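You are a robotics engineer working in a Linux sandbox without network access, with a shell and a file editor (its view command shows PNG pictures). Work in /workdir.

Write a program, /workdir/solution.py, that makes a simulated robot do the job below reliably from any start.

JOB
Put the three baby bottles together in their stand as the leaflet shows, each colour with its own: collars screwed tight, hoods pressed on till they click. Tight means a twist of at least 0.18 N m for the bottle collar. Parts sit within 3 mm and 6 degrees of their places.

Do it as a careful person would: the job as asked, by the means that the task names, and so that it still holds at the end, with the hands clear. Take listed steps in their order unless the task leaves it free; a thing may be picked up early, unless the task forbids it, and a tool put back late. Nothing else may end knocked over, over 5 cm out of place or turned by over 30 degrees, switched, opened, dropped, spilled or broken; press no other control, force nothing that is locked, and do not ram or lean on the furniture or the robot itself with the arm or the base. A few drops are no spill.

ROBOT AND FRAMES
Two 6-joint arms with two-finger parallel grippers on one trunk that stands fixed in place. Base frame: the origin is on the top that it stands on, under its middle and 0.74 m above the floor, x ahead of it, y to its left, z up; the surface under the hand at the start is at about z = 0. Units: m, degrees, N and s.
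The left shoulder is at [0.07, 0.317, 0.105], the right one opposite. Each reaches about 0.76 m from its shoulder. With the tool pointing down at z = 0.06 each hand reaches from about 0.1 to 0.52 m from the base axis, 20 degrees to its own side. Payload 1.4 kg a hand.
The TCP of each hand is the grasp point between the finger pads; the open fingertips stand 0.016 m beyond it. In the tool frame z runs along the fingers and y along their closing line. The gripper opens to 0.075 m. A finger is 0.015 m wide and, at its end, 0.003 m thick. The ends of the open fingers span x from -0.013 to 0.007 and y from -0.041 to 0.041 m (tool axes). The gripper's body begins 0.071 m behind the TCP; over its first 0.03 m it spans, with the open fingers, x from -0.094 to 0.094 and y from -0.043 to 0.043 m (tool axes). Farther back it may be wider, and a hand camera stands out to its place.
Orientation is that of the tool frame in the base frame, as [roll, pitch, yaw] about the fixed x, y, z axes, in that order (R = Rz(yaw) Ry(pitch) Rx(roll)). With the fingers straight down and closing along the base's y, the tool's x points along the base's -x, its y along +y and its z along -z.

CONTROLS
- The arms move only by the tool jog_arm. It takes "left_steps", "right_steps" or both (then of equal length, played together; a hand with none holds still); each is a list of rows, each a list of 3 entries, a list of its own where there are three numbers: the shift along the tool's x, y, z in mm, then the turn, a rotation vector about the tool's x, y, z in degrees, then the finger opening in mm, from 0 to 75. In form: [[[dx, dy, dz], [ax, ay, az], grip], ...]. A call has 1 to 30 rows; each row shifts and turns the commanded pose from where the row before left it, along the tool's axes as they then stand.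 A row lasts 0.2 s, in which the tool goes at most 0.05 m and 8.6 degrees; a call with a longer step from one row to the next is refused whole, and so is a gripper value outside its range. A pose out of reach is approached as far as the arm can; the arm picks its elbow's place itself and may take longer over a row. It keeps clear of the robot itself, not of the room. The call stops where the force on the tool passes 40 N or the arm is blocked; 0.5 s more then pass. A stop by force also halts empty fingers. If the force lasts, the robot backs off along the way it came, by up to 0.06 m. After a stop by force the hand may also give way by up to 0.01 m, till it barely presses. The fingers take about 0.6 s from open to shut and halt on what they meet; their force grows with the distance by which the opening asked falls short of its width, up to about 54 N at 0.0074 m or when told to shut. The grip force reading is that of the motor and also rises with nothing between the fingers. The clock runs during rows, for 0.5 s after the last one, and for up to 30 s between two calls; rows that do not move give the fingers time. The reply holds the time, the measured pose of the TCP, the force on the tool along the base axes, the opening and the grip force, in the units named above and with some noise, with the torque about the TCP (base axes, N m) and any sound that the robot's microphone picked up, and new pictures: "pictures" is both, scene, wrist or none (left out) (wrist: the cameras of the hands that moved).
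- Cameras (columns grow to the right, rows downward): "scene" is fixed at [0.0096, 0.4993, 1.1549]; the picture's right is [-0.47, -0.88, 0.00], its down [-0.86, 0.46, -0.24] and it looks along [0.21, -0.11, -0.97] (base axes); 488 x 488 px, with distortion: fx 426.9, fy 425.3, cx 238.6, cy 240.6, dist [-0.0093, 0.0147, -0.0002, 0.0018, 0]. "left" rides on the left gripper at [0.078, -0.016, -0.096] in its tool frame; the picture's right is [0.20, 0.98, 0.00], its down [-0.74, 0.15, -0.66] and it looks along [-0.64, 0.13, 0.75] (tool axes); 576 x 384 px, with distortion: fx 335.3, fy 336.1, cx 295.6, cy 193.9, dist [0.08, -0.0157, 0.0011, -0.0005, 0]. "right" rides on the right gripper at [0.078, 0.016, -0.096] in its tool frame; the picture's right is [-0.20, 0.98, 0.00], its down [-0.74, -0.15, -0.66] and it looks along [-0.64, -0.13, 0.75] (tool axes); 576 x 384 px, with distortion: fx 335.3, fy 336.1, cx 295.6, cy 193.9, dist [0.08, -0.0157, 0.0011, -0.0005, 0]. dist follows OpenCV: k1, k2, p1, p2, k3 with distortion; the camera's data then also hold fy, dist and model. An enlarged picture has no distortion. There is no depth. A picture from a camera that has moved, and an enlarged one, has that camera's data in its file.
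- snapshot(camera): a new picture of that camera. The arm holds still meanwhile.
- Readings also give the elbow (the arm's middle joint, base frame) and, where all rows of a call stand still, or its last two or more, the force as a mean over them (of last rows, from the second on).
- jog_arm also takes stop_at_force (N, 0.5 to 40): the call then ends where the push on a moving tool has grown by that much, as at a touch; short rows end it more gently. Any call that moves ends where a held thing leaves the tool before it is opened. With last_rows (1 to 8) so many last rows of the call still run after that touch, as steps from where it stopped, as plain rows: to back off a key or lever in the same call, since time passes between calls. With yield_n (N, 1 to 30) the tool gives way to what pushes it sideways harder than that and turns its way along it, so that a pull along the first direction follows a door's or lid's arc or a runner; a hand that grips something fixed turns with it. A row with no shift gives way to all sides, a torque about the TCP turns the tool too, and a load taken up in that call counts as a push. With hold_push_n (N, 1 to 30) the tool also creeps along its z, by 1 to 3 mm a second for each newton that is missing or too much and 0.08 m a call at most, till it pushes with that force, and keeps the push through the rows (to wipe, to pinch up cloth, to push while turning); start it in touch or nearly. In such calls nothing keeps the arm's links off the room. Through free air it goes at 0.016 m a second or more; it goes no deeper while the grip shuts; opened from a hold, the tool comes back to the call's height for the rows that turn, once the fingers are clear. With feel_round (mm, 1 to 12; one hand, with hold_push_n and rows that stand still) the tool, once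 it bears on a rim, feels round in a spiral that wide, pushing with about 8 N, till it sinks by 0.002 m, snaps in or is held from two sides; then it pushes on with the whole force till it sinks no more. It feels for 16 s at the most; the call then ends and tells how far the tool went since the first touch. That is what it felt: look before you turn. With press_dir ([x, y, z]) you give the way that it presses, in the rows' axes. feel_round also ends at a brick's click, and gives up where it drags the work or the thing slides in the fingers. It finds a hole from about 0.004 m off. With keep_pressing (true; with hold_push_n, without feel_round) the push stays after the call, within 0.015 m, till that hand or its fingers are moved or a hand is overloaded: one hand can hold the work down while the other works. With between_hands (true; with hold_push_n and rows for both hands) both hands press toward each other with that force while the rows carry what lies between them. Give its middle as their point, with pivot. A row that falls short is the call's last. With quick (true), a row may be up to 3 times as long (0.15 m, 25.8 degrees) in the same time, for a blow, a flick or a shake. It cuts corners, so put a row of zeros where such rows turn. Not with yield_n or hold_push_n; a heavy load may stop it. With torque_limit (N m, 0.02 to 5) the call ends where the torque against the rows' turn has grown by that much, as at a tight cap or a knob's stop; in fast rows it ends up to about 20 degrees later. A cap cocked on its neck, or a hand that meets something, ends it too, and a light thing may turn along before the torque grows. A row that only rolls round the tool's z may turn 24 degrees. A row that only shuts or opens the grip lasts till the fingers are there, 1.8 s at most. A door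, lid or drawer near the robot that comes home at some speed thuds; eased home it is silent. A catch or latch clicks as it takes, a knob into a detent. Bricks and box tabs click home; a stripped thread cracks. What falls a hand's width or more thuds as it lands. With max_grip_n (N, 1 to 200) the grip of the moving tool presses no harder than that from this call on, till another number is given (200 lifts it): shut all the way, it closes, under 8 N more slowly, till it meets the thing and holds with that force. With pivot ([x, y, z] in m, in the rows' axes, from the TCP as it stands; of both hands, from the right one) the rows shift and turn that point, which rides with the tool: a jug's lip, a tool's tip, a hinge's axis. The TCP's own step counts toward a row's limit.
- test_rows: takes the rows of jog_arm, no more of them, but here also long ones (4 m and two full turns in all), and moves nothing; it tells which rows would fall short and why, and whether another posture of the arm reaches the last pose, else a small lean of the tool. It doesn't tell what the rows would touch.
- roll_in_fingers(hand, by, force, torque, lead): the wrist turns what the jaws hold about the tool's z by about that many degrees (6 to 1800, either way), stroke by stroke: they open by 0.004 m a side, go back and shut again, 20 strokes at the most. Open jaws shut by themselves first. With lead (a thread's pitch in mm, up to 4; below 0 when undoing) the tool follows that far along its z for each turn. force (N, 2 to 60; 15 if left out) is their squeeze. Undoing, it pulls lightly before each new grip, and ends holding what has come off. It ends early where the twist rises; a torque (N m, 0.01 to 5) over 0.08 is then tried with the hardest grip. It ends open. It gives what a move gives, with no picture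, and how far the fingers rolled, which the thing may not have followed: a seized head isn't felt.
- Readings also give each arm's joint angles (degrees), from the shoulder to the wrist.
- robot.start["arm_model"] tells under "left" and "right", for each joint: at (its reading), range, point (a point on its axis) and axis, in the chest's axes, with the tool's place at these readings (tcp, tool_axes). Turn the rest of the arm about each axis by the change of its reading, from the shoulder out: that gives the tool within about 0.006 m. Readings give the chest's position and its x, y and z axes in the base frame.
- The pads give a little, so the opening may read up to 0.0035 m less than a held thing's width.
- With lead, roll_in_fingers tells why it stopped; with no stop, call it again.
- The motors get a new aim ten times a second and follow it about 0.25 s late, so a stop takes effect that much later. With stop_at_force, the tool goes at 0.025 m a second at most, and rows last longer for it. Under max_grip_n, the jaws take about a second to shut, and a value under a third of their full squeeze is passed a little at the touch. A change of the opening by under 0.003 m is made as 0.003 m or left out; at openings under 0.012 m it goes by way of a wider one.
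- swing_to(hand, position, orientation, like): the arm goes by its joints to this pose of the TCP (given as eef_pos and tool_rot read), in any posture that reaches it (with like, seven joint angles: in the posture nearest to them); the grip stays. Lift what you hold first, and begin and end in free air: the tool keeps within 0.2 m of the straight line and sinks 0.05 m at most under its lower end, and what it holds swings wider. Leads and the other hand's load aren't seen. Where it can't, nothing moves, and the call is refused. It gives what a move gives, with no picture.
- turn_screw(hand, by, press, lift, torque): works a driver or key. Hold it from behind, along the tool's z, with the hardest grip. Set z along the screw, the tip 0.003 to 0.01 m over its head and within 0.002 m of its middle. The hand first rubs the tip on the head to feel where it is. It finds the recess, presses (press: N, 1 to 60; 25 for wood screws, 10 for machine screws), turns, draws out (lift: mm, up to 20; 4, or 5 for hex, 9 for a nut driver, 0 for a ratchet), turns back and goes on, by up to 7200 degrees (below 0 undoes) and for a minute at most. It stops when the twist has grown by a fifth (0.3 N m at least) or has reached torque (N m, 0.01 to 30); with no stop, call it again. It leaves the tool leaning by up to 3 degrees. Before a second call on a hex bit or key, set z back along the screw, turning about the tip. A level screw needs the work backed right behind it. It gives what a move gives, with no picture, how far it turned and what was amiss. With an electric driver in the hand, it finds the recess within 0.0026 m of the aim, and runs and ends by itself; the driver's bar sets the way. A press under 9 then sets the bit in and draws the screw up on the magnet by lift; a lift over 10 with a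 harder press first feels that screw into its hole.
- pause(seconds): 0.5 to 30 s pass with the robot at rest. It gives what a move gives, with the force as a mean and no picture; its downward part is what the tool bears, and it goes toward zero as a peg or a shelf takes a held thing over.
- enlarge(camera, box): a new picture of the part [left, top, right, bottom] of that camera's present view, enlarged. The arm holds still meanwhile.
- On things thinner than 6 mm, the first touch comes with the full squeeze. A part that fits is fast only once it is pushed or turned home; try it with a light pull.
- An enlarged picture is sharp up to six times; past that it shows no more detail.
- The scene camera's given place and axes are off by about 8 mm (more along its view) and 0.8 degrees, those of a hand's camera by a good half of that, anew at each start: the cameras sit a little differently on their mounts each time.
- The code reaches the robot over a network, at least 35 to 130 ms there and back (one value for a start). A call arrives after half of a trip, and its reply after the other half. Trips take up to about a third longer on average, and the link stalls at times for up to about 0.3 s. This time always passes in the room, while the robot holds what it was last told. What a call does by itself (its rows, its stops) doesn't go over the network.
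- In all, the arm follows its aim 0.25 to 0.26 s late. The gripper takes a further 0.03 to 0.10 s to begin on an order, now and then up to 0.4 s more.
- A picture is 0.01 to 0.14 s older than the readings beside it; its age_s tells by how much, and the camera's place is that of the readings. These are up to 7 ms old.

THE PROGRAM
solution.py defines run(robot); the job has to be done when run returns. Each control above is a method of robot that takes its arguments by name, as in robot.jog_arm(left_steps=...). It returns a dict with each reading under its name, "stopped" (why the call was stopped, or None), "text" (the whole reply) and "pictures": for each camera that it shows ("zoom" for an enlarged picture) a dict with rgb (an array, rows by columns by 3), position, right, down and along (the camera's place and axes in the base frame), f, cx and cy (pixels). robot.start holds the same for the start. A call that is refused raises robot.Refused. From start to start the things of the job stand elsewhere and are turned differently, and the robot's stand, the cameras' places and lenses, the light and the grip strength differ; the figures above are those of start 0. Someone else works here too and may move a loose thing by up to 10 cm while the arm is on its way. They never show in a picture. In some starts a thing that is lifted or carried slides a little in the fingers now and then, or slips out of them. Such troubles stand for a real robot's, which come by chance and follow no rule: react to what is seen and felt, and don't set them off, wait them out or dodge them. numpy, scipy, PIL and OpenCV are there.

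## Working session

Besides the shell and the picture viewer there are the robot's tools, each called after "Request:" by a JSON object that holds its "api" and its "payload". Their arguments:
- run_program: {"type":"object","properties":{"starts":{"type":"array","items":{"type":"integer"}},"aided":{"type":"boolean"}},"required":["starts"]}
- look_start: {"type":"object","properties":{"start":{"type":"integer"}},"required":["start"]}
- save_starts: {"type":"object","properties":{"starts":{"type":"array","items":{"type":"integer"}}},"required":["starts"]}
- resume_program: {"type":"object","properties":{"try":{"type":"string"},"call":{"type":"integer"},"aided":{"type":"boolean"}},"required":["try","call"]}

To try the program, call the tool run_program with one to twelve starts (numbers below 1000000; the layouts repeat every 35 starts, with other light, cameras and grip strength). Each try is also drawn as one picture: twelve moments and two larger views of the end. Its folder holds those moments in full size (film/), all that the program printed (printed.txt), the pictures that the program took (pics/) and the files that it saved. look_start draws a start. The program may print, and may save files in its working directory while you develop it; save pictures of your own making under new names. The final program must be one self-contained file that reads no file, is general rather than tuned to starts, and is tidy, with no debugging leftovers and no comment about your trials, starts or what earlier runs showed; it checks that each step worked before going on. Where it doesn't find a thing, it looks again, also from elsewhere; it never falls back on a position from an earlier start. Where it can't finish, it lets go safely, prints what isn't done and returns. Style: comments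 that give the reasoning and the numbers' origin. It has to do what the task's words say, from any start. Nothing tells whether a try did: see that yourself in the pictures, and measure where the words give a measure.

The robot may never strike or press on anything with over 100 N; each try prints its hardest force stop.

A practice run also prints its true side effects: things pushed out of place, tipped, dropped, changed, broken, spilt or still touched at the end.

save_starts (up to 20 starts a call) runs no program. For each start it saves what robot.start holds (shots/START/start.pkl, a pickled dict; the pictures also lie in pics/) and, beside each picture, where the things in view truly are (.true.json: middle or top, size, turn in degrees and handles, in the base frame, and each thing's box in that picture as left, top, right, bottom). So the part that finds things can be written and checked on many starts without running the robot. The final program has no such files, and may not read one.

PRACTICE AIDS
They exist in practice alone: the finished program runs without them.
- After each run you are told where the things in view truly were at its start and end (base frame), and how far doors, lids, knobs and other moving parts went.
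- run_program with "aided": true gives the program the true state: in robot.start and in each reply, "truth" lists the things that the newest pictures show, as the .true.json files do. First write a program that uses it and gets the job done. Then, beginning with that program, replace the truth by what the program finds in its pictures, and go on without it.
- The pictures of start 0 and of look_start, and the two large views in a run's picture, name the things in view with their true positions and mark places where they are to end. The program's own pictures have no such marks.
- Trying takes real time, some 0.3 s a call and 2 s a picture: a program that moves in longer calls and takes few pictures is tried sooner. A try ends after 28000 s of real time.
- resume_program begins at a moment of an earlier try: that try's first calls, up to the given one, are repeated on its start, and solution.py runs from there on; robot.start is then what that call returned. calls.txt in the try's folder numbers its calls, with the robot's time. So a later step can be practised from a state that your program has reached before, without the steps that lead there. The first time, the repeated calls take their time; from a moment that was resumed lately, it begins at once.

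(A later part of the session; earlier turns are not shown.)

```bash
cd /workdir; cat src/30_world.py src/15_parts.py
```

```text
# ------------------------------------------------------------------------------ what is where

CELL = .003
SURE = 1.2                                          # credit that no single picture can give


class World:
    """One Kalman filter over both arms' faults and all things' places and axes. Each sighting thus
    both finds a thing and calibrates the arm, and the newest one counts most where the hand now is."""

    def __init__(self, arms):
        self.arms, self.things = arms, []
        self.covariance = block_diag(fault_covariance(), fault_covariance())
        self.looked_from = {arm: arm.motors for arm in arms}
        self.last_seen = {}                         # where each sort of part last went missing
        self.leaflet = 1, 0, 0                      # x of its foot, least and most y; once they are known
        self.dropped = set()                        # the sorts that may lie any way up

    def rows(self, member):
        size = len(FAULT_SPREAD)
        if member in self.arms:
            return size * self.arms.index(member) + np.arange(size)
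        return 2 * size + 6 * self.things.index(member) + np.arange(6)

    def add(self, thing, shift, tilt):
        self.things.append(thing)
        self.covariance = block_diag(self.covariance, thing.spread(shift, tilt))

    def remove(self, thing):
        for axis in (0, 1):
            self.covariance = np.delete(self.covariance, self.rows(thing), axis)
        self.things.remove(thing)

    def lose(self, thing):
        if thing.rested or thing.holder:
            place = thing.holder.pose()[0] if thing.holder else thing.place
            self.last_seen.setdefault((thing.colour, thing.kind), []).append(place)
        self.remove(thing)

    def renew(self, thing, pose, shift, tilt, holder=None):
        """Start a thing afresh at the pose of another."""
        self.remove(thing)
        thing.place, thing.axis, thing.dent, thing.holder = pose.place, pose.axis, pose.dent, holder
        self.add(thing, shift, tilt)

    def shake(self, things, shift, tilt=0.):
        """These things may have been moved a little, all as one."""
        rows = np.concatenate([self.rows(thing) for thing in things])
        self.covariance[np.ix_(rows, rows)] += np.tile(things[0].spread(shift, tilt), (len(things),) * 2)

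    def joined(self, rates):
        whole = np.zeros((len(next(iter(rates.values()))), len(self.covariance)))
        for member, rate in rates.items():
            whole[:, self.rows(member)] = rate
        return whole

    def learn(self, rates, misfit, noise, limit=np.inf):
        """Take in a measurement that misses its forecast by `misfit` and changes with the members at
        these rates. One that is off by many times the spread counts less; beyond `limit`, not at all."""
        rates = self.joined(rates)
        shared = self.covariance @ rates.T
        spread = rates @ shared + noise
        surprise = misfit @ np.linalg.solve(spread, misfit)
        if surprise > limit:
            return False
        gain = np.linalg.solve(spread * max(1, surprise / (6 + 2 * len(misfit))), shared.T).T
        self.covariance = self.covariance - gain @ shared.T
        self.covariance = (self.covariance + self.covariance.T) / 2
        change = gain @ misfit
        for arm in self.arms:
            arm.faults = arm.faults + change[self.rows(arm)]
        for thing in self.things:
            thing.nudge(change[self.rows(thing)])
        return True

    def learn_mount(self, views):
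        """Where the fingers show tells how the camera sits on the hand."""
        arm, misfit, mount = views[0].arm, mount_misfit(views), slice(MOUNT_SHIFT.start, MOUNT_TURN.stop)
        spread, x = FAULT_SPREAD[mount], np.zeros(6)

        def residuals(x):
            return np.r_[misfit(np.r_[np.zeros(mount.start), x * spread, 0, 0, 0]) / 2, x]

        def rates(x):
            return np.array([residuals(x + e) - residuals(x - e) for e in .02 * np.eye(6)]).T / .04

        for softness in (10, 3, .7):
            best = least_squares(residuals, x, rates, loss="cauchy", f_scale=softness)
            x = best.x
        arm.faults[mount], rows = x * spread, self.rows(arm)[mount]
        information = best.jac.T @ best.jac + np.eye(6)
        self.covariance[np.ix_(rows, rows)] = np.linalg.inv(information) * np.outer(spread, spread)

    def rest(self, thing):
        """A loose thing touches the table or a board; a ring stands level on its plate."""
        thing.rested = True
        if thing.kind == "ring":
            misfit = np.r_[BOARD, 0, 0] - thing.state()[2:5]
            self.learn({thing: np.eye(6)[2:5]}, misfit, np.diag([.0003, .002, .002]) ** 2, 60)
            return
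        r, h, z = thing.lowest()
        rate = np.r_[UP, -r * unit(thing.axis[:2]), h]
        self.learn({thing: rate[None]}, np.array([BOARD / 2 - z]), np.array([[.004 ** 2]]), 16)

    def tie(self, thing, base, height, shift, tilt):
        """The thing sits on the other's axis at this height, within a shift and a tilt."""
        rate = np.eye(6) + height * np.eye(6, k=3)
        self.learn({thing: np.eye(6), base: -rate}, rate @ base.state() - thing.state(),
                   np.diag(np.r_[shift, tilt, tilt, 1] ** 2))

    def forecast(self, view, thing):
        """The thing in the camera's frame, and how that changes with the arm's faults and its own state."""
        arm, small = view.arm, 1e-5
        faults = arm.faults + np.r_[[0 * arm.faults], small * np.eye(len(arm.faults))]
        p, R = arm.camera(faults) if thing.holder else view.pose(faults)
        states = np.c_[apply(R.swapaxes(1, 2), thing.place - p), thing.axis @ R]
        return thing.within(p[0], R[0]), {arm: (states[1:] - states[0]).T / small, thing: block_diag(R[0].T, R[0].T)}

    def take_in(self, view, thing, sighting, limit):
        guess, rates = self.forecast(view, thing)
        return self.learn(rates, sighting.thing.state() - guess.state(), sighting.covariance, limit)

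    def in_view(self, view):
        """The things in front of the camera, each in the camera's frame."""
        pose, camera = view.pose(), view.arm.camera()
        seen = {t: t.within(*camera if t.holder else pose) for t in self.things if t.holder in (None, view.arm)}
        return {t: s for t, s in seen.items() if .03 < s.middle()[2] and norm(s.middle()) < .6
                and (abs(s.middle()[:2]) - .03 < s.middle()[2] * view.centre / view.f).all()}

    def drift(self, view):
        """What was learnt of the wander fades over some 30 degrees of the joints' way."""
        arm, rows = view.arm, self.rows(view.arm)[WANDER]
        kept = np.exp(-norm(view.motors - self.looked_from[arm]) / rad(30) - .01)
        self.looked_from[arm], arm.faults[WANDER] = view.motors, kept * arm.faults[WANDER]
        self.covariance[rows] *= kept
        self.covariance[:, rows] *= kept
        self.covariance[rows, rows] += (1 - kept ** 2) * FAULT_SPREAD[WANDER] ** 2

    def two_faced(self, thing):
        """Whether it may be the other way round. The band of a lying bottle is the same both ways, and so
        nearly is the outline of a fallen collar or hood; only printed lines and inner edges tell."""
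        fallen = thing.kind in ("collar", "hood") and (thing.colour, thing.kind) in self.dropped
        return not (thing.holder or thing.seated) and (fallen or thing.kind == "bottle" and thing.axis[2] < .5)

    def track(self, view, thing):
        """Follow a known thing into a view: its score, 0 if it is missing, None if it is hidden."""
        guess, rates = self.forecast(view, thing)
        rates = self.joined(rates)
        others = [seen for t, seen in self.in_view(view).items() if t is not thing]
        faint = thing.kind == "teat" or bool(thing.holder)          # a held part lies in the hand's shadow
        sighting = fit(view, guess, rates @ self.covariance @ rates.T, others, faint)
        if not sighting or sighting.share < .25:
            return None
        taken = sighting.score >= GOOD and self.take_in(view, thing, sighting, 60)
        if not taken and sighting.score > .8 and sighting.share > .5 and not (thing.seated or thing.holder):
            self.shake([thing], .01, rad(10))       # plain to see but a little way off: it has rolled or been nudged
            taken = self.take_in(view, thing, sighting, 60)
        if not taken:
            if sighting.share < (.6 if sighting.score > .15 else .4):
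                return None
            thing.credit -= SURE * sighting.share * ramp(-norm(guess.middle()), -.6, -.35)
            return 0
        # Seen from near by, true parts match by 0.8 or more, and other things by 0.67 at the most.
        thing.best = max(thing.best, sighting.score * min(sighting.share + .2, 1))
        proven = thing.best > .72 or thing.credit > SURE or thing.seated
        thing.credit = min(thing.credit + sighting.score * sighting.share, 1.9 * SURE if proven else SURE)
        if self.two_faced(thing):
            twin = fit(view, sighting.thing.reversed(), sighting.covariance * 1e-6, others)
            thing.sense += (sighting.score - twin.score) * sighting.share if twin else 0
            if thing.sense < 0:
                thing.sense *= -1
                self.renew(thing, thing.reversed(), .003, rad(4))
        return sighting.score

    def missing(self):
        """The sorts of part of which not all are known for sure."""
        sure = [(t.colour, t.kind) for t in self.things if t.credit > SURE or t.seated or t.holder]
        return {(colour, kind) for colour in KINDS for kind in KINDS[colour]
                if sure.count((colour, kind)) < (3 if kind in ("vent", "teat") else 1)}

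    def study(self, view, covered=()):
        """Bring everything up to date from a view; returns what `track` said of each thing."""
        self.drift(view)
        # The plainest things come first, so that the faint ones are sought in a narrow place.
        order = sorted(self.in_view(view), key=lambda t: (not t.holder, t.kind in ("bottle", "teat"), -t.credit))
        shown = {thing: self.track(view, thing) for thing in order if thing not in covered}
        # A loose thing that fits poorly may be of another kind, or tilted: it is sought anew.
        poor = [t for t, score in shown.items() if score is not None and not (t.seated or t.holder)
                and score < .8 and t.best < .9]
        wanted = self.missing() | {(t.colour, kind) for t in poor for kind in KINDS[t.colour]}
        known = [seen for t, seen in self.in_view(view).items()
                 if t not in poor and shown.get(t) != 0 or t.seated or t.holder]
        for sighting in discover(view, known, wanted, self.dropped):
            thing = sighting.thing.carried(*view.pose())
            rivals = [t for t in self.things if not t.holder and t.colour == thing.colour
                      and norm(t.middle() - thing.middle()) < .028]
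            if all(not t.seated and (shown.get(t) == 0 or sighting.score > max(shown.get(t) or 0, t.best - .05) + .06)
                   for t in rivals):
                for rival in rivals:
                    self.remove(rival)
                self.add(thing, .1, 1)
                self.take_in(view, thing, sighting, np.inf)
                thing.credit = thing.best = sighting.score * sighting.share
        self.weed()
        return shown

    def weed(self):
        """Forget what was missed too often, what has turned out to be in the very place of a surer
        thing, and the leaflet's drawings: those seem to lie in or behind it."""
        foot, y_low, y_high = self.leaflet
        for thing in [t for t in self.things if not (t.seated or t.holder)]:
            x, y, z = thing.middle()
            double = any(t is not thing and not t.holder and t.colour == thing.colour
                         and (t.seated or t.credit >= thing.credit) and norm(t.middle() - thing.middle()) < .012
                         for t in self.things)
            if double or x > foot + .17 or x - z * np.tan(rad(30)) > foot + .004 and y_low + .015 < y < y_high - .015:
                self.remove(thing)
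            elif thing.credit < .1:
                self.lose(thing)
            elif thing.credit > SURE and not thing.rested:
                self.rest(thing)


class Table:
    """What the pictures show of the top itself, averaged over all views on a grid of 3 mm: where it
    is bare wood, how deep its tint is, and where it is black at the height of the pegs' holes."""

    def __init__(self):
        self.cells = np.stack(np.meshgrid(np.arange(0, .7, CELL), np.arange(-.9, .92, CELL), indexing="ij"), -1)
        self.sums, self.counts = np.zeros((2, 3) + self.cells.shape[:2], np.float32)

    def add(self, view):
        p, R = view.pose()
        grey = view.image.mean(2)
        wood = (abs(view.cold) < .07) & (abs(view.deep) < .2)
        around = cv2.medianBlur(grey.astype(np.uint8), 25)
        hole = ramp(1 - grey / (around + 5.), .45, .65) * (blur(wood, 6) < .5)
        for layer, (z, image) in enumerate(((0, wood), (0, np.clip(view.deep, -.25, .1)), (PEG_TOP, hole))):
            points = (self.cells - p[:2]) @ R[:2] + (z - p[2]) * R[2]
            pixels = view.pixel(points)
            usable = sample(np.float32(~view.fingers), pixels) * (norm(points, axis=-1) < .5)
            self.sums[layer] += usable * sample(np.float32(image), pixels)
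            self.counts[layer] += usable

    def mean(self, layer):
        return self.sums[layer] / (self.counts[layer] + .5)

    def spots(self, radius):
        """Places 3 cm apart with bare wood all round."""
        clearing = CELL * cv2.distanceTransform(np.uint8(self.mean(0) > .5), cv2.DIST_L2, 0)
        return self.cells[::10, ::10][clearing[::10, ::10] > radius]

    def leaflet(self, middle):
        """The leaflet's foot, 0.42 m long and roughly behind the stand, is a step from the wood's tint
        to the paper's. Returns its x and its least and most y, with room for its being askew."""
        x, y = np.moveaxis(self.cells, -1, 0)
        deep = blur(self.mean(1), 1)
        step = np.clip(np.roll(deep, 4, 0) - np.roll(deep, -4, 0), 0, .15)
        best = np.argmax(cv2.blur(step, (round(.42 / CELL), 3)) * (x > .42) * (x < .62) * (abs(y - middle) < .11))
        return x.flat[best] - .008, y.flat[best] - .222, y.flat[best] + .222

    def pegs(self, things, leaflet):
        """The row of three black spots that is not made of collars, print or the robot's screws."""
        black = np.minimum(blur(self.mean(2), 1), .3)
        x, y = np.moveaxis(self.cells, -1, 0)
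        black[(x < .12) | (x > leaflet[0] - .03) & (y > leaflet[1]) & (y < leaflet[2]) | (y < leaflet[1])] = 0
        for thing in things:
            if thing.kind == "collar":
                black[norm(self.cells - thing.place[:2], axis=-1) < .045] = 0
        rows = []
        for step in PEG_PITCH * about(2, rad(np.arange(0, 180, 1.5)))[:, :2, 0]:
            shift = np.round(step / CELL).astype(int)
            total = black + np.roll(black, shift, (0, 1)) + np.roll(black, -shift, (0, 1))
            rows.append((total.max(), self.cells.reshape(-1, 2)[total.argmax()] + np.outer([-1, 0, 1], step)))
        return max(rows, key=lambda row: row[0])[1]


# ------------------------------------------------------------------------------ the parts
# Every part is a solid of revolution. OUTLINE: (radius, height) in mm up its opaque skin,
# measured on enlarged pictures. BULK: cylinders (radius, from, to) in mm that enclose it.
# A part's place is the middle of its foot, its axis points to its top.

OUTLINE = {
    "bottle": [(26, 54.7), (26, 82.6)],              # the rest of it is clear plastic
    "vent": [(0, 0), (3, 0), (4, 1), (4, 47.3), (15, 66.8), (15, 71), (18.4, 71), (18.4, 79.3),
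             (8.6, 79.3), (8.6, 83), (0, 83)],
    "teat": [(0, 0), (18.5, 0), (18.5, 2.5), (13.8, 2.5), (13.8, 10.2), (12.9, 13), (6.4, 20.6),
             (5.2, 24), (6.2, 31.5), (5.6, 33.8), (3, 36.6), (0, 37)],
    "collar": [(20, 0), (25.4, 0), (26.1, 1.2), (26.1, 18.8), (25.5, 19.4), (22.3, 19.4), (22.5, 25.7),
               (21.6, 26.7), (14.5, 26.7), (14.5, 24.7), (20, 24.7), (20, 0)],
    "hood": [(0, 45), (23, 45), (23, 0), (25.8, 0), (25.8, 40.7), (19.8, 46.6), (0, 46.6)],
    "ring": [(26.5, 0), (31, 0), (31, 23), (27.7, 23), (26.5, 21.4), (26.5, 0)]}
# A bottle's clear wall pales what lies behind it, so it counts as hiding that.
COVER = {**OUTLINE, "bottle": [(0, 0), (25.5, 0), (26, 85), (18.5, 98), (18.5, 110), (0, 110)]}
PRINTED = {"bottle": [(25.75, 15.4), (25.75, 27.8), (25.75, 40.2)]}       # the measuring lines
BULK = {"bottle": [(26, 0, 92), (19, 92, 110)], "vent": [(4.5, 0, 50), (11, 50, 61), (18.5, 61, 83)],
        "teat": [(18.5, 0, 2.5), (14, 0, 17), (6.5, 17, 37)], "collar": [(26.1, 0, 27)],
        "hood": [(26, 0, 47)], "ring": [(31, -8, 23)]}
MIDDLE = {"bottle": .0687, "vent": .062, "teat": .01, "collar": .013, "hood": .023, "ring": .012}    # of what shows
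LYING = {"vent": 78, "teat": 113}                   # tilt of those that rest on their flange and their tip
COLOURS = ("green", "pink", "yellow")
KINDS = {"pink": ("ring", "bottle", "collar", "hood"), "green": ("ring", "bottle", "collar", "hood"),
         "yellow": ("ring", "bottle", "collar", "hood"), "blue": ("vent",), "beige": ("teat",)}
PEG_TOP, PEG_RADIUS, PEG_PITCH = .044, .0085, .105  # the three drying pegs on one of the boards
BOARD = .008                                        # thickness of the boards and the stand's plate


class Thing:
    """A part in some frame: the base's, a camera's, or the tool's if an arm is its holder."""

    def __init__(self, kind, colour, place, axis, dent=0 * UP):
        self.kind, self.colour, self.place, self.axis = kind, colour, place, axis
        self.dent = dent                            # a grip flattens rubber along this, by its length squared
        self.holder, self.seated = None, False
        self.credit = 0                             # grows with each sighting, drops with each miss
        self.best = 0                               # its best score in any picture
        self.sense = 0                              # evidence that it is this way round
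        self.rested = False                         # whether the filter knows that it touches the table

    def __str__(self):
        return f"{self.colour} {self.kind}"

    def at(self, height):
        return self.place + height * self.axis

    def middle(self):
        return self.at(MIDDLE[self.kind])

    def axes(self):
        return (np.eye(3) - np.outer(self.dent, self.dent)) @ frame(self.axis)

    def state(self):
        return np.r_[self.place, self.axis]

    def nudge(self, change):
        self.place, self.axis = self.place + change[:3], unit(self.axis + change[3:])

    def carried(self, p, R):
        """The same part, seen from outside a frame that stands at p, R."""
        return Thing(self.kind, self.colour, p + R @ self.place, R @ self.axis, R @ self.dent)

    def within(self, p, R):
        return self.carried(-R.T @ p, R.T)

    def reversed(self):
        return Thing(self.kind, self.colour, self.at(2 * MIDDLE[self.kind]), -self.axis)

    def lowest(self):
        """Radius and height of the rim that comes nearest the table, and that rim's lowest z."""
        r, h = np.array(COVER[self.kind]).T / 1000
        z = self.place[2] + h * self.axis[2] - r * np.hypot(*self.axis[:2])
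        return r[z.argmin()], h[z.argmin()], z.min()

    def spread(self, shift, tilt):
        """Covariance of the state for these likely shifts (m) and tilts (rad) about the middle."""
        lever = np.vstack([-MIDDLE[self.kind] * np.eye(3), np.eye(3)])
        covariance = lever @ (tilt ** 2 * (np.eye(3) - np.outer(self.axis, self.axis)) + 1e-8 * np.eye(3)) @ lever.T
        covariance[:3, :3] += np.diag(np.square(shift) * np.ones(3))
        return covariance
```

```bash
cd /workdir; cat src/20_sight.py
```

```text
# ------------------------------------------------------------------------------ pictures
# Colours are told by their tint, log(R/G) and log(B/G), taken against that of the wooden top, so
# that neither the light nor a camera's cast matters. Of the tint's two parts, `cold` runs from
# pink to green and `deep` from blue over grey and wood to yellow.

GRIPPER_ROW = 335                                   # from this row on the hand sees its own body


def tint(rgb):
    light = np.log(rgb + 4)
    return light[..., [0, 2]] - light[..., 1:2]


def blur(image, width):
    return cv2.GaussianBlur(image.astype(np.float32), (0, 0), width)


def sample(image, at):
    at = at.astype(np.float32)
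    return cv2.remap(image, at[..., 0], at[..., 1], cv2.INTER_LINEAR, borderMode=cv2.BORDER_REPLICATE)


def wood_tint(views):
    """The commonest of the brownish tints."""
    pixels = np.concatenate([blur(view.rgb, 1.5)[::3, ::3].reshape(-1, 3) for view in views])
    counts, reds, blues = np.histogram2d(*tint(pixels[pixels[:, 1] > 50]).T, 120, [[0, .6], [-.8, -.2]])
    i, j = np.unravel_index(blur(counts, 4).argmax(), counts.shape)
    return np.float32([reds[i] + .0025, blues[j] + .0025])


def undistorted(picture):
    """The picture as a plain pinhole camera would take it, and which of its pixels are real."""
    lens = np.array([[picture["f"], 0, picture["cx"]], [0, picture["fy"], picture["cy"]], [0, 0, 1]])
    plain = lens.copy()
    plain[1, 1] = picture["f"]
    maps = cv2.initUndistortRectifyMap(lens, np.array(picture["dist"], float), None, plain,
                                       picture["rgb"].shape[1::-1], cv2.CV_32FC1)
    real = cv2.remap(np.ones(maps[0].shape, np.uint8), *maps, cv2.INTER_NEAREST)
    real[GRIPPER_ROW:] = 0
    return (cv2.remap(picture["rgb"], *maps, cv2.INTER_CUBIC, borderMode=cv2.BORDER_REPLICATE),
            cv2.erode(real, np.ones((7, 7)), borderValue=0))


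class View:
    """A hand camera's picture, with the arm's readings at that moment."""

    def __init__(self, arm, picture):
        self.arm, self.motors, self.slack, self.opening = arm, arm.motors, arm.slack.copy(), arm.opening
        self.f, self.centre = picture["f"], np.array([picture["cx"], picture["cy"]])
        self.rgb, self.real = undistorted(picture)

    def developed(self):
        """A copy that also tells how much each pixel looks like each of the parts' colours."""
        view = copy(self)
        view.develop()
        return view

    def develop(self):
        self.image = blur(self.rgb, .7)
        red, blue = np.moveaxis(tint(self.image) - self.arm.wood, -1, 0)
        self.cold, self.deep = cold, deep = -.87 * red - .48 * blue, .48 * red - .87 * blue
        self.fingers = self.finger_mask()
        lit = ramp(self.image.max(2), 18, 35)
        # A teat is only 0.02 to 0.05 colder than the wood and the boards, so their level is taken locally.
        smooth, level = blur(cold, 1.8), np.zeros((96, 144), np.float32)
        small, usable = smooth[::4, ::4], ((self.image[..., 1] > 50) & ~self.fingers)[::4, ::4]
        for band in (.03, .02, .012, .012):
            plain = usable & (small - level < band) & (level - small < .02 + band / 3)
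            level = blur(small * plain, 8) / (blur(plain, 8) + 1e-3)
        above = smooth - cv2.resize(level, cold.shape[::-1])
        self.likeness = {name: (lit * like).astype(np.float32) for name, like in {
            "green": ramp(cold - .6 * np.maximum(deep, 0), .1, .45) * ramp(deep, -.6, -.45),
            "pink": ramp(-cold, .08, .32),
            "yellow": ramp(deep, .2, .6) * ramp(cold, .03, .15),
            "blue": ramp(-deep, .38, .58) * ramp(cold, 0, .05) * ramp(-cold, -.45, -.3),
            "beige": ramp(above, .005, .024) * ramp(-above, -.14, -.09) * ramp(deep, -.24, -.14)
            * ramp(-deep, -.4, -.28)}.items()}

    def finger_mask(self):
        place, axes = self.arm.camera()
        mask = np.zeros_like(self.real)
        for flip in ([1, 1, 1], [1, -1, 1]):
            for piece in FINGER_PIECES:
                corners = self.pixel(((piece.points + [0, self.opening / 2, 0]) * flip - place) @ axes)
                cv2.fillConvexPoly(mask, cv2.convexHull(corners.round().astype(np.int32)), 1)
        return cv2.dilate(mask, np.ones((7, 7))) >= self.real

    def pose(self, faults=None):
        """The camera's true place and axes, for one set of faults or a stack of them."""
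        arm = self.arm
        faults = arm.faults if faults is None else faults
        p, R = forward(arm.foot(faults), self.motors + joint_error(self.motors, self.slack, faults))
        place, axes = arm.camera(faults)
        return p + apply(R, place), R @ axes

    def pixel(self, points):
        return points[..., :2] / np.maximum(points[..., 2:], .01) * self.f + self.centre

    def ray(self, pixels):
        return np.concatenate([(pixels - self.centre) / self.f, np.ones(pixels.shape[:-1] + (1,))], -1)

    def covers(self, pixels):
        return sample(self.real, pixels[None])[0] > 0

    def hidden(self, points):
        place, axes = self.arm.camera()
        return behind_fingers(place, points @ axes.T + place, self.opening)


# ------------------------------------------------------------------------------ fitting a part to a picture
# Here things are given in the camera's frame. A part's edges are of three sorts: its RIM against
# the background, a CREASE between two of its faces, and a printed LINE.

RIM, CREASE, LINE = range(3)
GOOD = .5                                           # share of edges that must match; true fits get 0.7 to 1
Edges = namedtuple("Edges", "points pixels normals lengths sorts share")
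Sighting = namedtuple("Sighting", "thing covariance score share")


def cast(thing, rays, outlines=OUTLINE):
    """Depth at which each ray meets the part's skin from outside (inf if not), and which piece of it."""
    inward = np.linalg.inv(thing.axes())
    (ox, oy, oz), (dx, dy, dz) = -inward @ thing.place, inward @ rays.T
    outline = np.array(outlines[thing.kind])[..., None] / 1000
    (r0, h0), (r1, h1) = outline[:-1].swapaxes(0, 1), outline[1:].swapaxes(0, 1)
    h1 = np.where(h0 == h1, h0 + 1e-5, h1)          # a flat face is a very blunt cone
    slope = (r1 - r0) / (h1 - h0)
    apex = r0 + slope * (oz - h0)
    a, b = dx * dx + dy * dy - (slope * dz) ** 2, ox * dx + oy * dy - apex * slope * dz
    with np.errstate(all="ignore"):
        t = (-b - np.sign(h1 - h0) * np.sqrt(b * b - a * (ox * ox + oy * oy - apex * apex))) / a
        h = oz + t * dz
        t = np.where(((h - h0) * (h - h1) <= 0) & (t > 0), t, np.inf)
    return t.min(0), t.argmin(0)


def edges_of(view, thing, others):
    """Points on the edges that the part shows, past the fingers and the other things."""
    axes = thing.axes()
    eye, outline = np.linalg.solve(axes, -thing.place), np.array(OUTLINE[thing.kind]) / 1000
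    printed = np.array(PRINTED.get(thing.kind, [])).reshape(-1, 2) / 1000
    points, strokes = [], []                        # each point stands for a short stroke of its edge
    for r, h in [*np.unique(outline[outline[:, 0] > 0], axis=0), *printed]:
        count = int(r / .0005) + 6
        x, y = np.cos(np.arange(count) * 2 * np.pi / count), np.sin(np.arange(count) * 2 * np.pi / count)
        if thing.kind == "bottle":                  # its far side is too pale through the plastic
            x, y = np.array([x, y])[:, x * eye[0] + y * eye[1] > r]
        points.append(np.c_[r * x, r * y, h + 0 * x])
        strokes.append(np.c_[-y, x, 0 * x] * 2 * np.pi * r / count)
    sorts = np.repeat([RIM] * (len(points) - len(printed)) + [LINE] * len(printed), [len(p) for p in points])
    for (r0, h0), (r1, h1) in zip(outline, outline[1:]):
        grazing = (r0 + (r1 - r0) / (h1 - h0 + 1e-9) * (eye[2] - h0)) / (np.hypot(*eye[:2]) + 1e-9)
        count = int(np.hypot(r1 - r0, h1 - h0) / .0025) + 1
        for side in (1, -1) if abs(grazing) < 1 else ():
            out = about(2, np.arctan2(eye[1], eye[0]) + side * np.arccos(grazing))[:, 0]
            stroke = ((r1 - r0) * out + (h1 - h0) * UP) / count
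            points.append(r0 * out + h0 * UP + (np.arange(count)[:, None] + .5) * stroke)
            strokes.append(np.tile(stroke, (count, 1)))
    points, strokes = thing.place + np.concatenate(points) @ axes.T, np.concatenate(strokes) @ axes.T
    sorts = np.r_[sorts, np.full(len(points) - len(sorts), RIM)]
    if not len(points):
        return Edges(*[np.zeros(0)] * 5, 0)
    pixels = view.pixel(points)
    along = view.pixel(points + strokes / 2) - view.pixel(points - strokes / 2)
    lengths, normals, depth = norm(along, axis=1), unit(along[:, ::-1] * [1, -1]), points[:, 2]

    # A ray just on either side of each point tells what sort of edge it lies on, if any.
    aside = normals * np.maximum(.3, .00012 * view.f / depth)[:, None]
    reach, piece = (x.reshape(2, -1) for x in cast(thing, view.ray(np.r_[pixels - aside, pixels + aside])))
    hit, faces = np.isfinite(reach), unit(np.diff(outline, axis=0))
    normals[hit[1] & ~hit[0]] *= -1
    front = reach.min(0) > depth - .004
    rim = (hit[0] != hit[1]) & front & (sorts == RIM)
    crease = hit.all(0) & front & (reach.min(0) < depth + .004) & (sorts == RIM)
    crease &= ((faces[piece[0]] * faces[piece[1]]).sum(1) < .8) | (reach.max(0) > depth + .01)
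    sorts[crease] = CREASE
    whole = lengths[rim].sum() + 1e-9
    if thing.kind == "bottle":                      # end on, hardly anything of it shows
        whole /= max(ramp(np.hypot(*unit(eye - MIDDLE["bottle"] * UP)[:2]), .2, .5), .01)
    keep = (rim | crease | (sorts == LINE) & ~hit.any(0)) & view.covers(pixels) & (depth > .02)
    keep[keep] = ~view.hidden(points[keep])
    for other in others:
        if keep.any() and angle_between(unit(other.middle()), unit(thing.middle())) < (
                .075 / norm(other.middle()) + .065 / norm(thing.middle())):
            at = np.nonzero(keep)[0]
            beyond = cast(other, view.ray(pixels[at] + 3 * normals[at]))[0]
            keep[at] = cast(other, view.ray(pixels[at] - 2 * normals[at]), COVER)[0] > depth[at] - .002
            if other.colour == thing.colour:
                sorts[at[np.isfinite(beyond) & (sorts[at] == RIM)]] = CREASE
    share = lengths[rim & keep].sum() / whole
    return Edges(points[keep], pixels[keep], normals[keep], lengths[keep], sorts[keep], share)


def edge_evidence(view, edges, colour, span, faint):
    """Along each edge point's normal: where the picture has edges, and how well they suit."""
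    steps = np.arange(-span - 3, span + 3.1, .5)
    across, sorts = edges.normals[:, None, ::-1] * [1, -1], edges.sorts[:, None]
    at = edges.pixels[:, None] + steps[:, None] * edges.normals[:, None]

    def profile(image):
        return (sample(image, at - 1.5 * across) + sample(image, at) + sample(image, at + 1.5 * across)) / 3

    rgb, like = profile(view.image), profile(view.likeness[colour])
    change = norm(rgb[:, 7:-5] - rgb[:, 5:-7], axis=2)
    contrast = change / (rgb[:, 6:-6].mean(2) + 25)
    inside, outside = like[:, 1:-11], like[:, 11:-1]
    # A teat's edge against wood has a third of the contrast of the coloured parts' edges.
    sharp = np.minimum(contrast / (.06 if colour == "beige" else .18), 1) * .8 + .2 * np.minimum(2 * contrast, 1)
    suits = np.where(sorts == RIM, np.maximum(inside - outside, np.maximum(.1 * inside, .45 * faint)) * sharp,
                     .6 * np.maximum(np.minimum(inside, outside), .6 * faint) * np.minimum(contrast / .2, 1))
    if (sorts == LINE).any():
        ink = profile({"yellow": .6 * view.deep + .4 * view.cold, "green": view.cold, "pink": -view.cold}[colour])
        ridge = ink[:, 6:-6] - np.maximum(ink[:, 1:-11], ink[:, 11:-1])
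        suits = np.where(sorts == LINE, .8 * ramp(ridge, .01, .08), suits)
        change = np.where(sorts == LINE, ink[:, 6:-6], change)
    before, here, after = change[:, :-2], change[:, 1:-1], change[:, 2:]
    between = .25 * np.clip((before - after) / np.minimum(before - 2 * here + after, -1e-9), -1, 1)
    return steps[7:-7] + between, suits[:, 1:-1] * ((here >= after) & (here > before))


def edge_rates(view, edges, thing):
    """How far each edge point moves along its normal per change of the thing's state."""
    points, normals = edges.points, edges.normals
    pull = np.c_[normals, -(normals * points[:, :2]).sum(1) / points[:, 2]] * view.f / points[:, 2:]
    return np.c_[pull, np.cross(np.cross(points - thing.place, pull), thing.axis)]


def best_shift(view, edges, colour, reach, faint):
    """The shift in the picture that puts the most of the part's colour just inside its rim."""
    rim = np.nonzero(edges.sorts == RIM)[0][::2]
    step = max(1.5, reach / 12)
    grid = np.stack(np.meshgrid(*2 * [np.arange(-12, 13) * step]), -1).reshape(-1, 1, 2)
    grid = grid[norm(grid[:, 0], axis=1) <= reach]

    def sides(image, wide):
        return [sample(image, edges.pixels[rim] + grid + way * wide * edges.normals[rim]) for way in (-1, 1)]

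    gain = sum(np.subtract(*sides(view.likeness[colour], wide)) for wide in (1 + step / 2, 2 + 1.5 * step))
    if faint:
        inside, outside = sides(view.image, .5 + step / 2)
        gain += 2 * ramp(norm(inside - outside, axis=2) / (inside.mean(2) + 25), .03, .15)
    return grid[np.argmax(gain @ edges.lengths[rim] * (1 - .3 * (norm(grid[:, 0], axis=1) / reach) ** 2)), 0]


def fit(view, guess, covariance, others=(), faint=False):
    """Draw a guess with this covariance onto the picture's edges. None if too little of it shows.
    For a part whose tint is `faint`, any edge counts for something."""
    thing = guess.carried(np.zeros(3), np.eye(3))
    scale = view.f / max(thing.middle()[2], .03)
    belief = np.linalg.inv(4 * covariance + guess.spread(.003, rad(4)))
    for stage, span in enumerate((0, 7, 5, 3.5, 2.5)):
        edges = edges_of(view, thing, others)
        if (edges.sorts == RIM).sum() < 8:
            return None
        rates = edge_rates(view, edges, thing)
        if stage == 0:
            doubt = np.sqrt(np.einsum("ij,jk,ik->i", rates, covariance, rates)[edges.sorts == RIM].mean())
            thing.place += np.r_[best_shift(view, edges, thing.colour, np.clip(3 * doubt, 4, 50), faint) / scale, 0]
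            continue
        span *= max(1, scale / 1800)
        offsets, suits = edge_evidence(view, edges, thing.colour, round(span), faint)
        change = np.zeros(6)
        # Each point is drawn to the edges near it, and "near" narrows from round to round.
        for near in span * np.array([.6, .4, .3, .22]):
            off = offsets - (rates @ change)[:, None]
            pulls = suits * np.exp(-.5 * (off / near) ** 2)
            total = pulls.sum(1) + .15
            weights = np.minimum(edges.lengths, 4) / 12 / total / near ** 2      # one independent value in 12 px
            information = rates.T @ (rates * (weights * pulls.sum(1))[:, None]) + belief
            change = np.linalg.solve(information, rates.T @ (weights * (pulls * offsets).sum(1))
                                     + belief @ (guess.state() - thing.state()))
        thing.nudge(change)
    matched = (np.minimum(2 * suits, 1) * (abs(off) < 1 + .0003 * scale)).max(1)
    counts = edges.lengths * np.array([1, .15, .3])[edges.sorts]
    # The outlines and the lens are good to about 0.2 mm across the view and 0.6 % along it;
    # the width of squeezed rubber tells little of its distance.
    floor = thing.spread(.0002 + .25 / scale, rad(.8))
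    floor[:3, :3] += np.outer(thing.middle(), thing.middle()) * (.006 + .03 * thing.dent.any()) ** 2
    floor[3:, 3:] += np.outer(thing.axis, thing.axis)
    return Sighting(thing, np.linalg.inv(information) + floor, matched @ counts / counts.sum(), edges.share)


def silhouette(view, thing, step=2):
    """A grid of pixels round the part, and which of them it covers."""
    middle = thing.middle()
    reach = {"vent": .068, "teat": .033}.get(thing.kind, .042) * view.f * norm(middle) / middle[2] ** 2
    ticks = np.arange(-reach, reach, max(step, reach / 22))
    grid = view.pixel(middle) + np.stack(np.meshgrid(ticks, ticks), -1)
    return grid, np.isfinite(cast(thing, view.ray(grid.reshape(-1, 2)))[0]).reshape(grid.shape[:2])


def tilted(tilt, count):
    """Axes at this tilt (degrees), spread evenly all round."""
    return list(about(2, 2 * np.pi * np.arange(count) / count) @ about(1, rad(tilt)) @ UP)


def resting_axes(kind, dropped):
    """The ways in which a part may lie about: upright, with one side up on a board's edge, on its
    side, or on its head."""
    axes = [UP] + tilted(18, 6 * (kind in ("teat", "collar", "hood")))
    if kind in ("bottle", "vent") or dropped and kind != "ring":
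        axes += tilted(LYING.get(kind, 90), 16)
    return axes + [-UP] * (dropped and kind in ("vent", "collar", "hood"))


def overlap(view, thing, patch, centre=None):
    """Common share of a patch and a part's silhouette; given the patch's centre, the part is
    first moved onto it."""
    grid, covered = silhouette(view, thing)
    size, area = covered.sum() * (grid[0, 1, 0] - grid[0, 0, 0]) ** 2, patch.sum()
    if not .22 * size < area < 2.5 * size:
        return 0
    if centre is not None:
        shift = centre - grid[covered].mean(0)
        grid, thing.place = grid + shift, thing.place + np.r_[shift * thing.middle()[2] / view.f, 0]
    common = sample(patch, grid)[covered].mean() * size
    return common / (size + area - common)


def evenness(view, thing):
    """Over a teat the tint varies by under 0.02; over print and patterned cloth, by 0.03 and more."""
    grid, covered = silhouette(view, thing)
    covered &= sample(np.uint8(view.fingers), grid) == 0
    return ramp(-sample(view.cold, grid)[covered].std(), -.05, -.02) if covered.any() else 0


def identify(view, patch, centre, colour, known, dropped):
    """The sighting that best accounts for a coloured patch, if any does."""
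    (p, R), sightings = view.pose(), []
    ray = R @ view.ray(centre)
    spot = p - ray * p[2] / min(ray[2], -1e-3)
    faint = colour == "beige"                       # on wood, only a teat's lit side has a tint of its own
    for kind in KINDS[colour] if norm(spot - p) < .6 and -.1 < spot[0] < .8 else ():
        guesses = []
        for axis in resting_axes(kind, (colour, kind) in dropped):
            thing = Thing(kind, colour, np.zeros(3), axis)
            thing.place[2] = BOARD / 2 - thing.lowest()[2]
            thing.place += p + ray * (thing.middle()[2] - p[2]) / ray[2] - thing.middle()
            thing = thing.within(p, R)
            guesses.append((overlap(view, thing, patch, centre) + .1 * (axis[2] > .99), thing))
        for common, thing in sorted(guesses, key=lambda guess: -guess[0])[:4]:
            spread = thing.spread(np.array([.003, .003, .012]), rad(8))
            sighting = common > (.25 if faint else .35) and fit(view, thing, spread, known, faint)
            if sighting and sighting.share > .6:
                common = overlap(view, sighting.thing, patch)
                common = common ** .3 * evenness(view, sighting.thing) if faint else common ** .5
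                sightings.append((sighting.score * common, sighting))
    merit, sighting = max(sightings, key=lambda pair: pair[0], default=(0, None))
    return sighting if merit > GOOD else None


def discover(view, known, wanted, dropped):
    """Sightings of parts in the coloured patches that the known things do not account for."""
    found = []
    for colour in sorted({colour for colour, _ in wanted}):
        # A teat's patch is ragged, and streaks in the wood are as pale as it, though narrow.
        smooth, narrow, levels = (2.5, 7, (.55, .28)) if colour == "beige" else (1, 2, (.5,))
        like = blur(view.likeness[colour], smooth) * ~view.fingers
        for level in levels:
            for thing in known + [sighting.thing for sighting in found]:
                if thing.colour == colour:
                    grid, covered = silhouette(view, thing)
                    for x, y in grid[covered]:
                        cv2.circle(like, (round(x), round(y)), int(grid[0, 1, 0] - grid[0, 0, 0]) + 3, 0, -1)
            patches = cv2.morphologyEx(np.uint8(like > level), cv2.MORPH_OPEN, np.ones((narrow, narrow)))
            _, labels, boxes, centres = cv2.connectedComponentsWithStats(patches)
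            sightings = [identify(view, np.float32(labels == i), centres[i], colour, known, dropped)
                         for i in np.nonzero(boxes[:, cv2.CC_STAT_AREA] > 150)[0] if i]
            found += [sighting for sighting in sightings if sighting and (colour, sighting.thing.kind) in wanted]
    return found


def mount_misfit(views):
    """The fingers are the one dark thing that stays put in all of an arm's pictures. Returns a
    function of the faults: how far (px) their modelled outline lies from that dark patch's."""
    view = views[0]
    grey = np.percentile([v.rgb.mean(2) for v in views], 70, axis=0).astype(np.float32)
    low, high = cv2.erode(grey, np.ones((7, 7))), cv2.dilate(grey, np.ones((7, 7)))
    dark = np.uint8(np.where(high > 1.7 * low, 2 * grey < low + high, grey < .55 * np.median(grey[:100])))
    dark = cv2.morphologyEx(dark, cv2.MORPH_CLOSE, np.ones((5, 5)))
    outside = blur(cv2.distanceTransform(1 - dark, cv2.DIST_L2, 0) - cv2.distanceTransform(dark, cv2.DIST_L2, 0), 1)
    z = np.r_[16, 16, np.arange(14, -40, -4)]
    x0, x1, y0, y1 = (np.interp(-z, -FINGER[:, 0], FINGER[:, i]) for i in (1, 2, 3, 4))
    ridges = np.r_[np.c_[x0, y0, z], np.c_[x1, y1, z]] / 1000 + [0, view.opening / 2, 0]
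    ridges = np.r_[ridges, ridges * [1, -1, 1]]

    def misfit(faults):
        place, axes = view.arm.camera(faults)
        pixels = view.pixel((ridges - place) @ axes)
        distances = map_coordinates(outside, pixels.T[::-1], order=1, mode="nearest")
        return distances * ramp(GRIPPER_ROW - pixels[:, 1], 0, 20)

    return misfit
```

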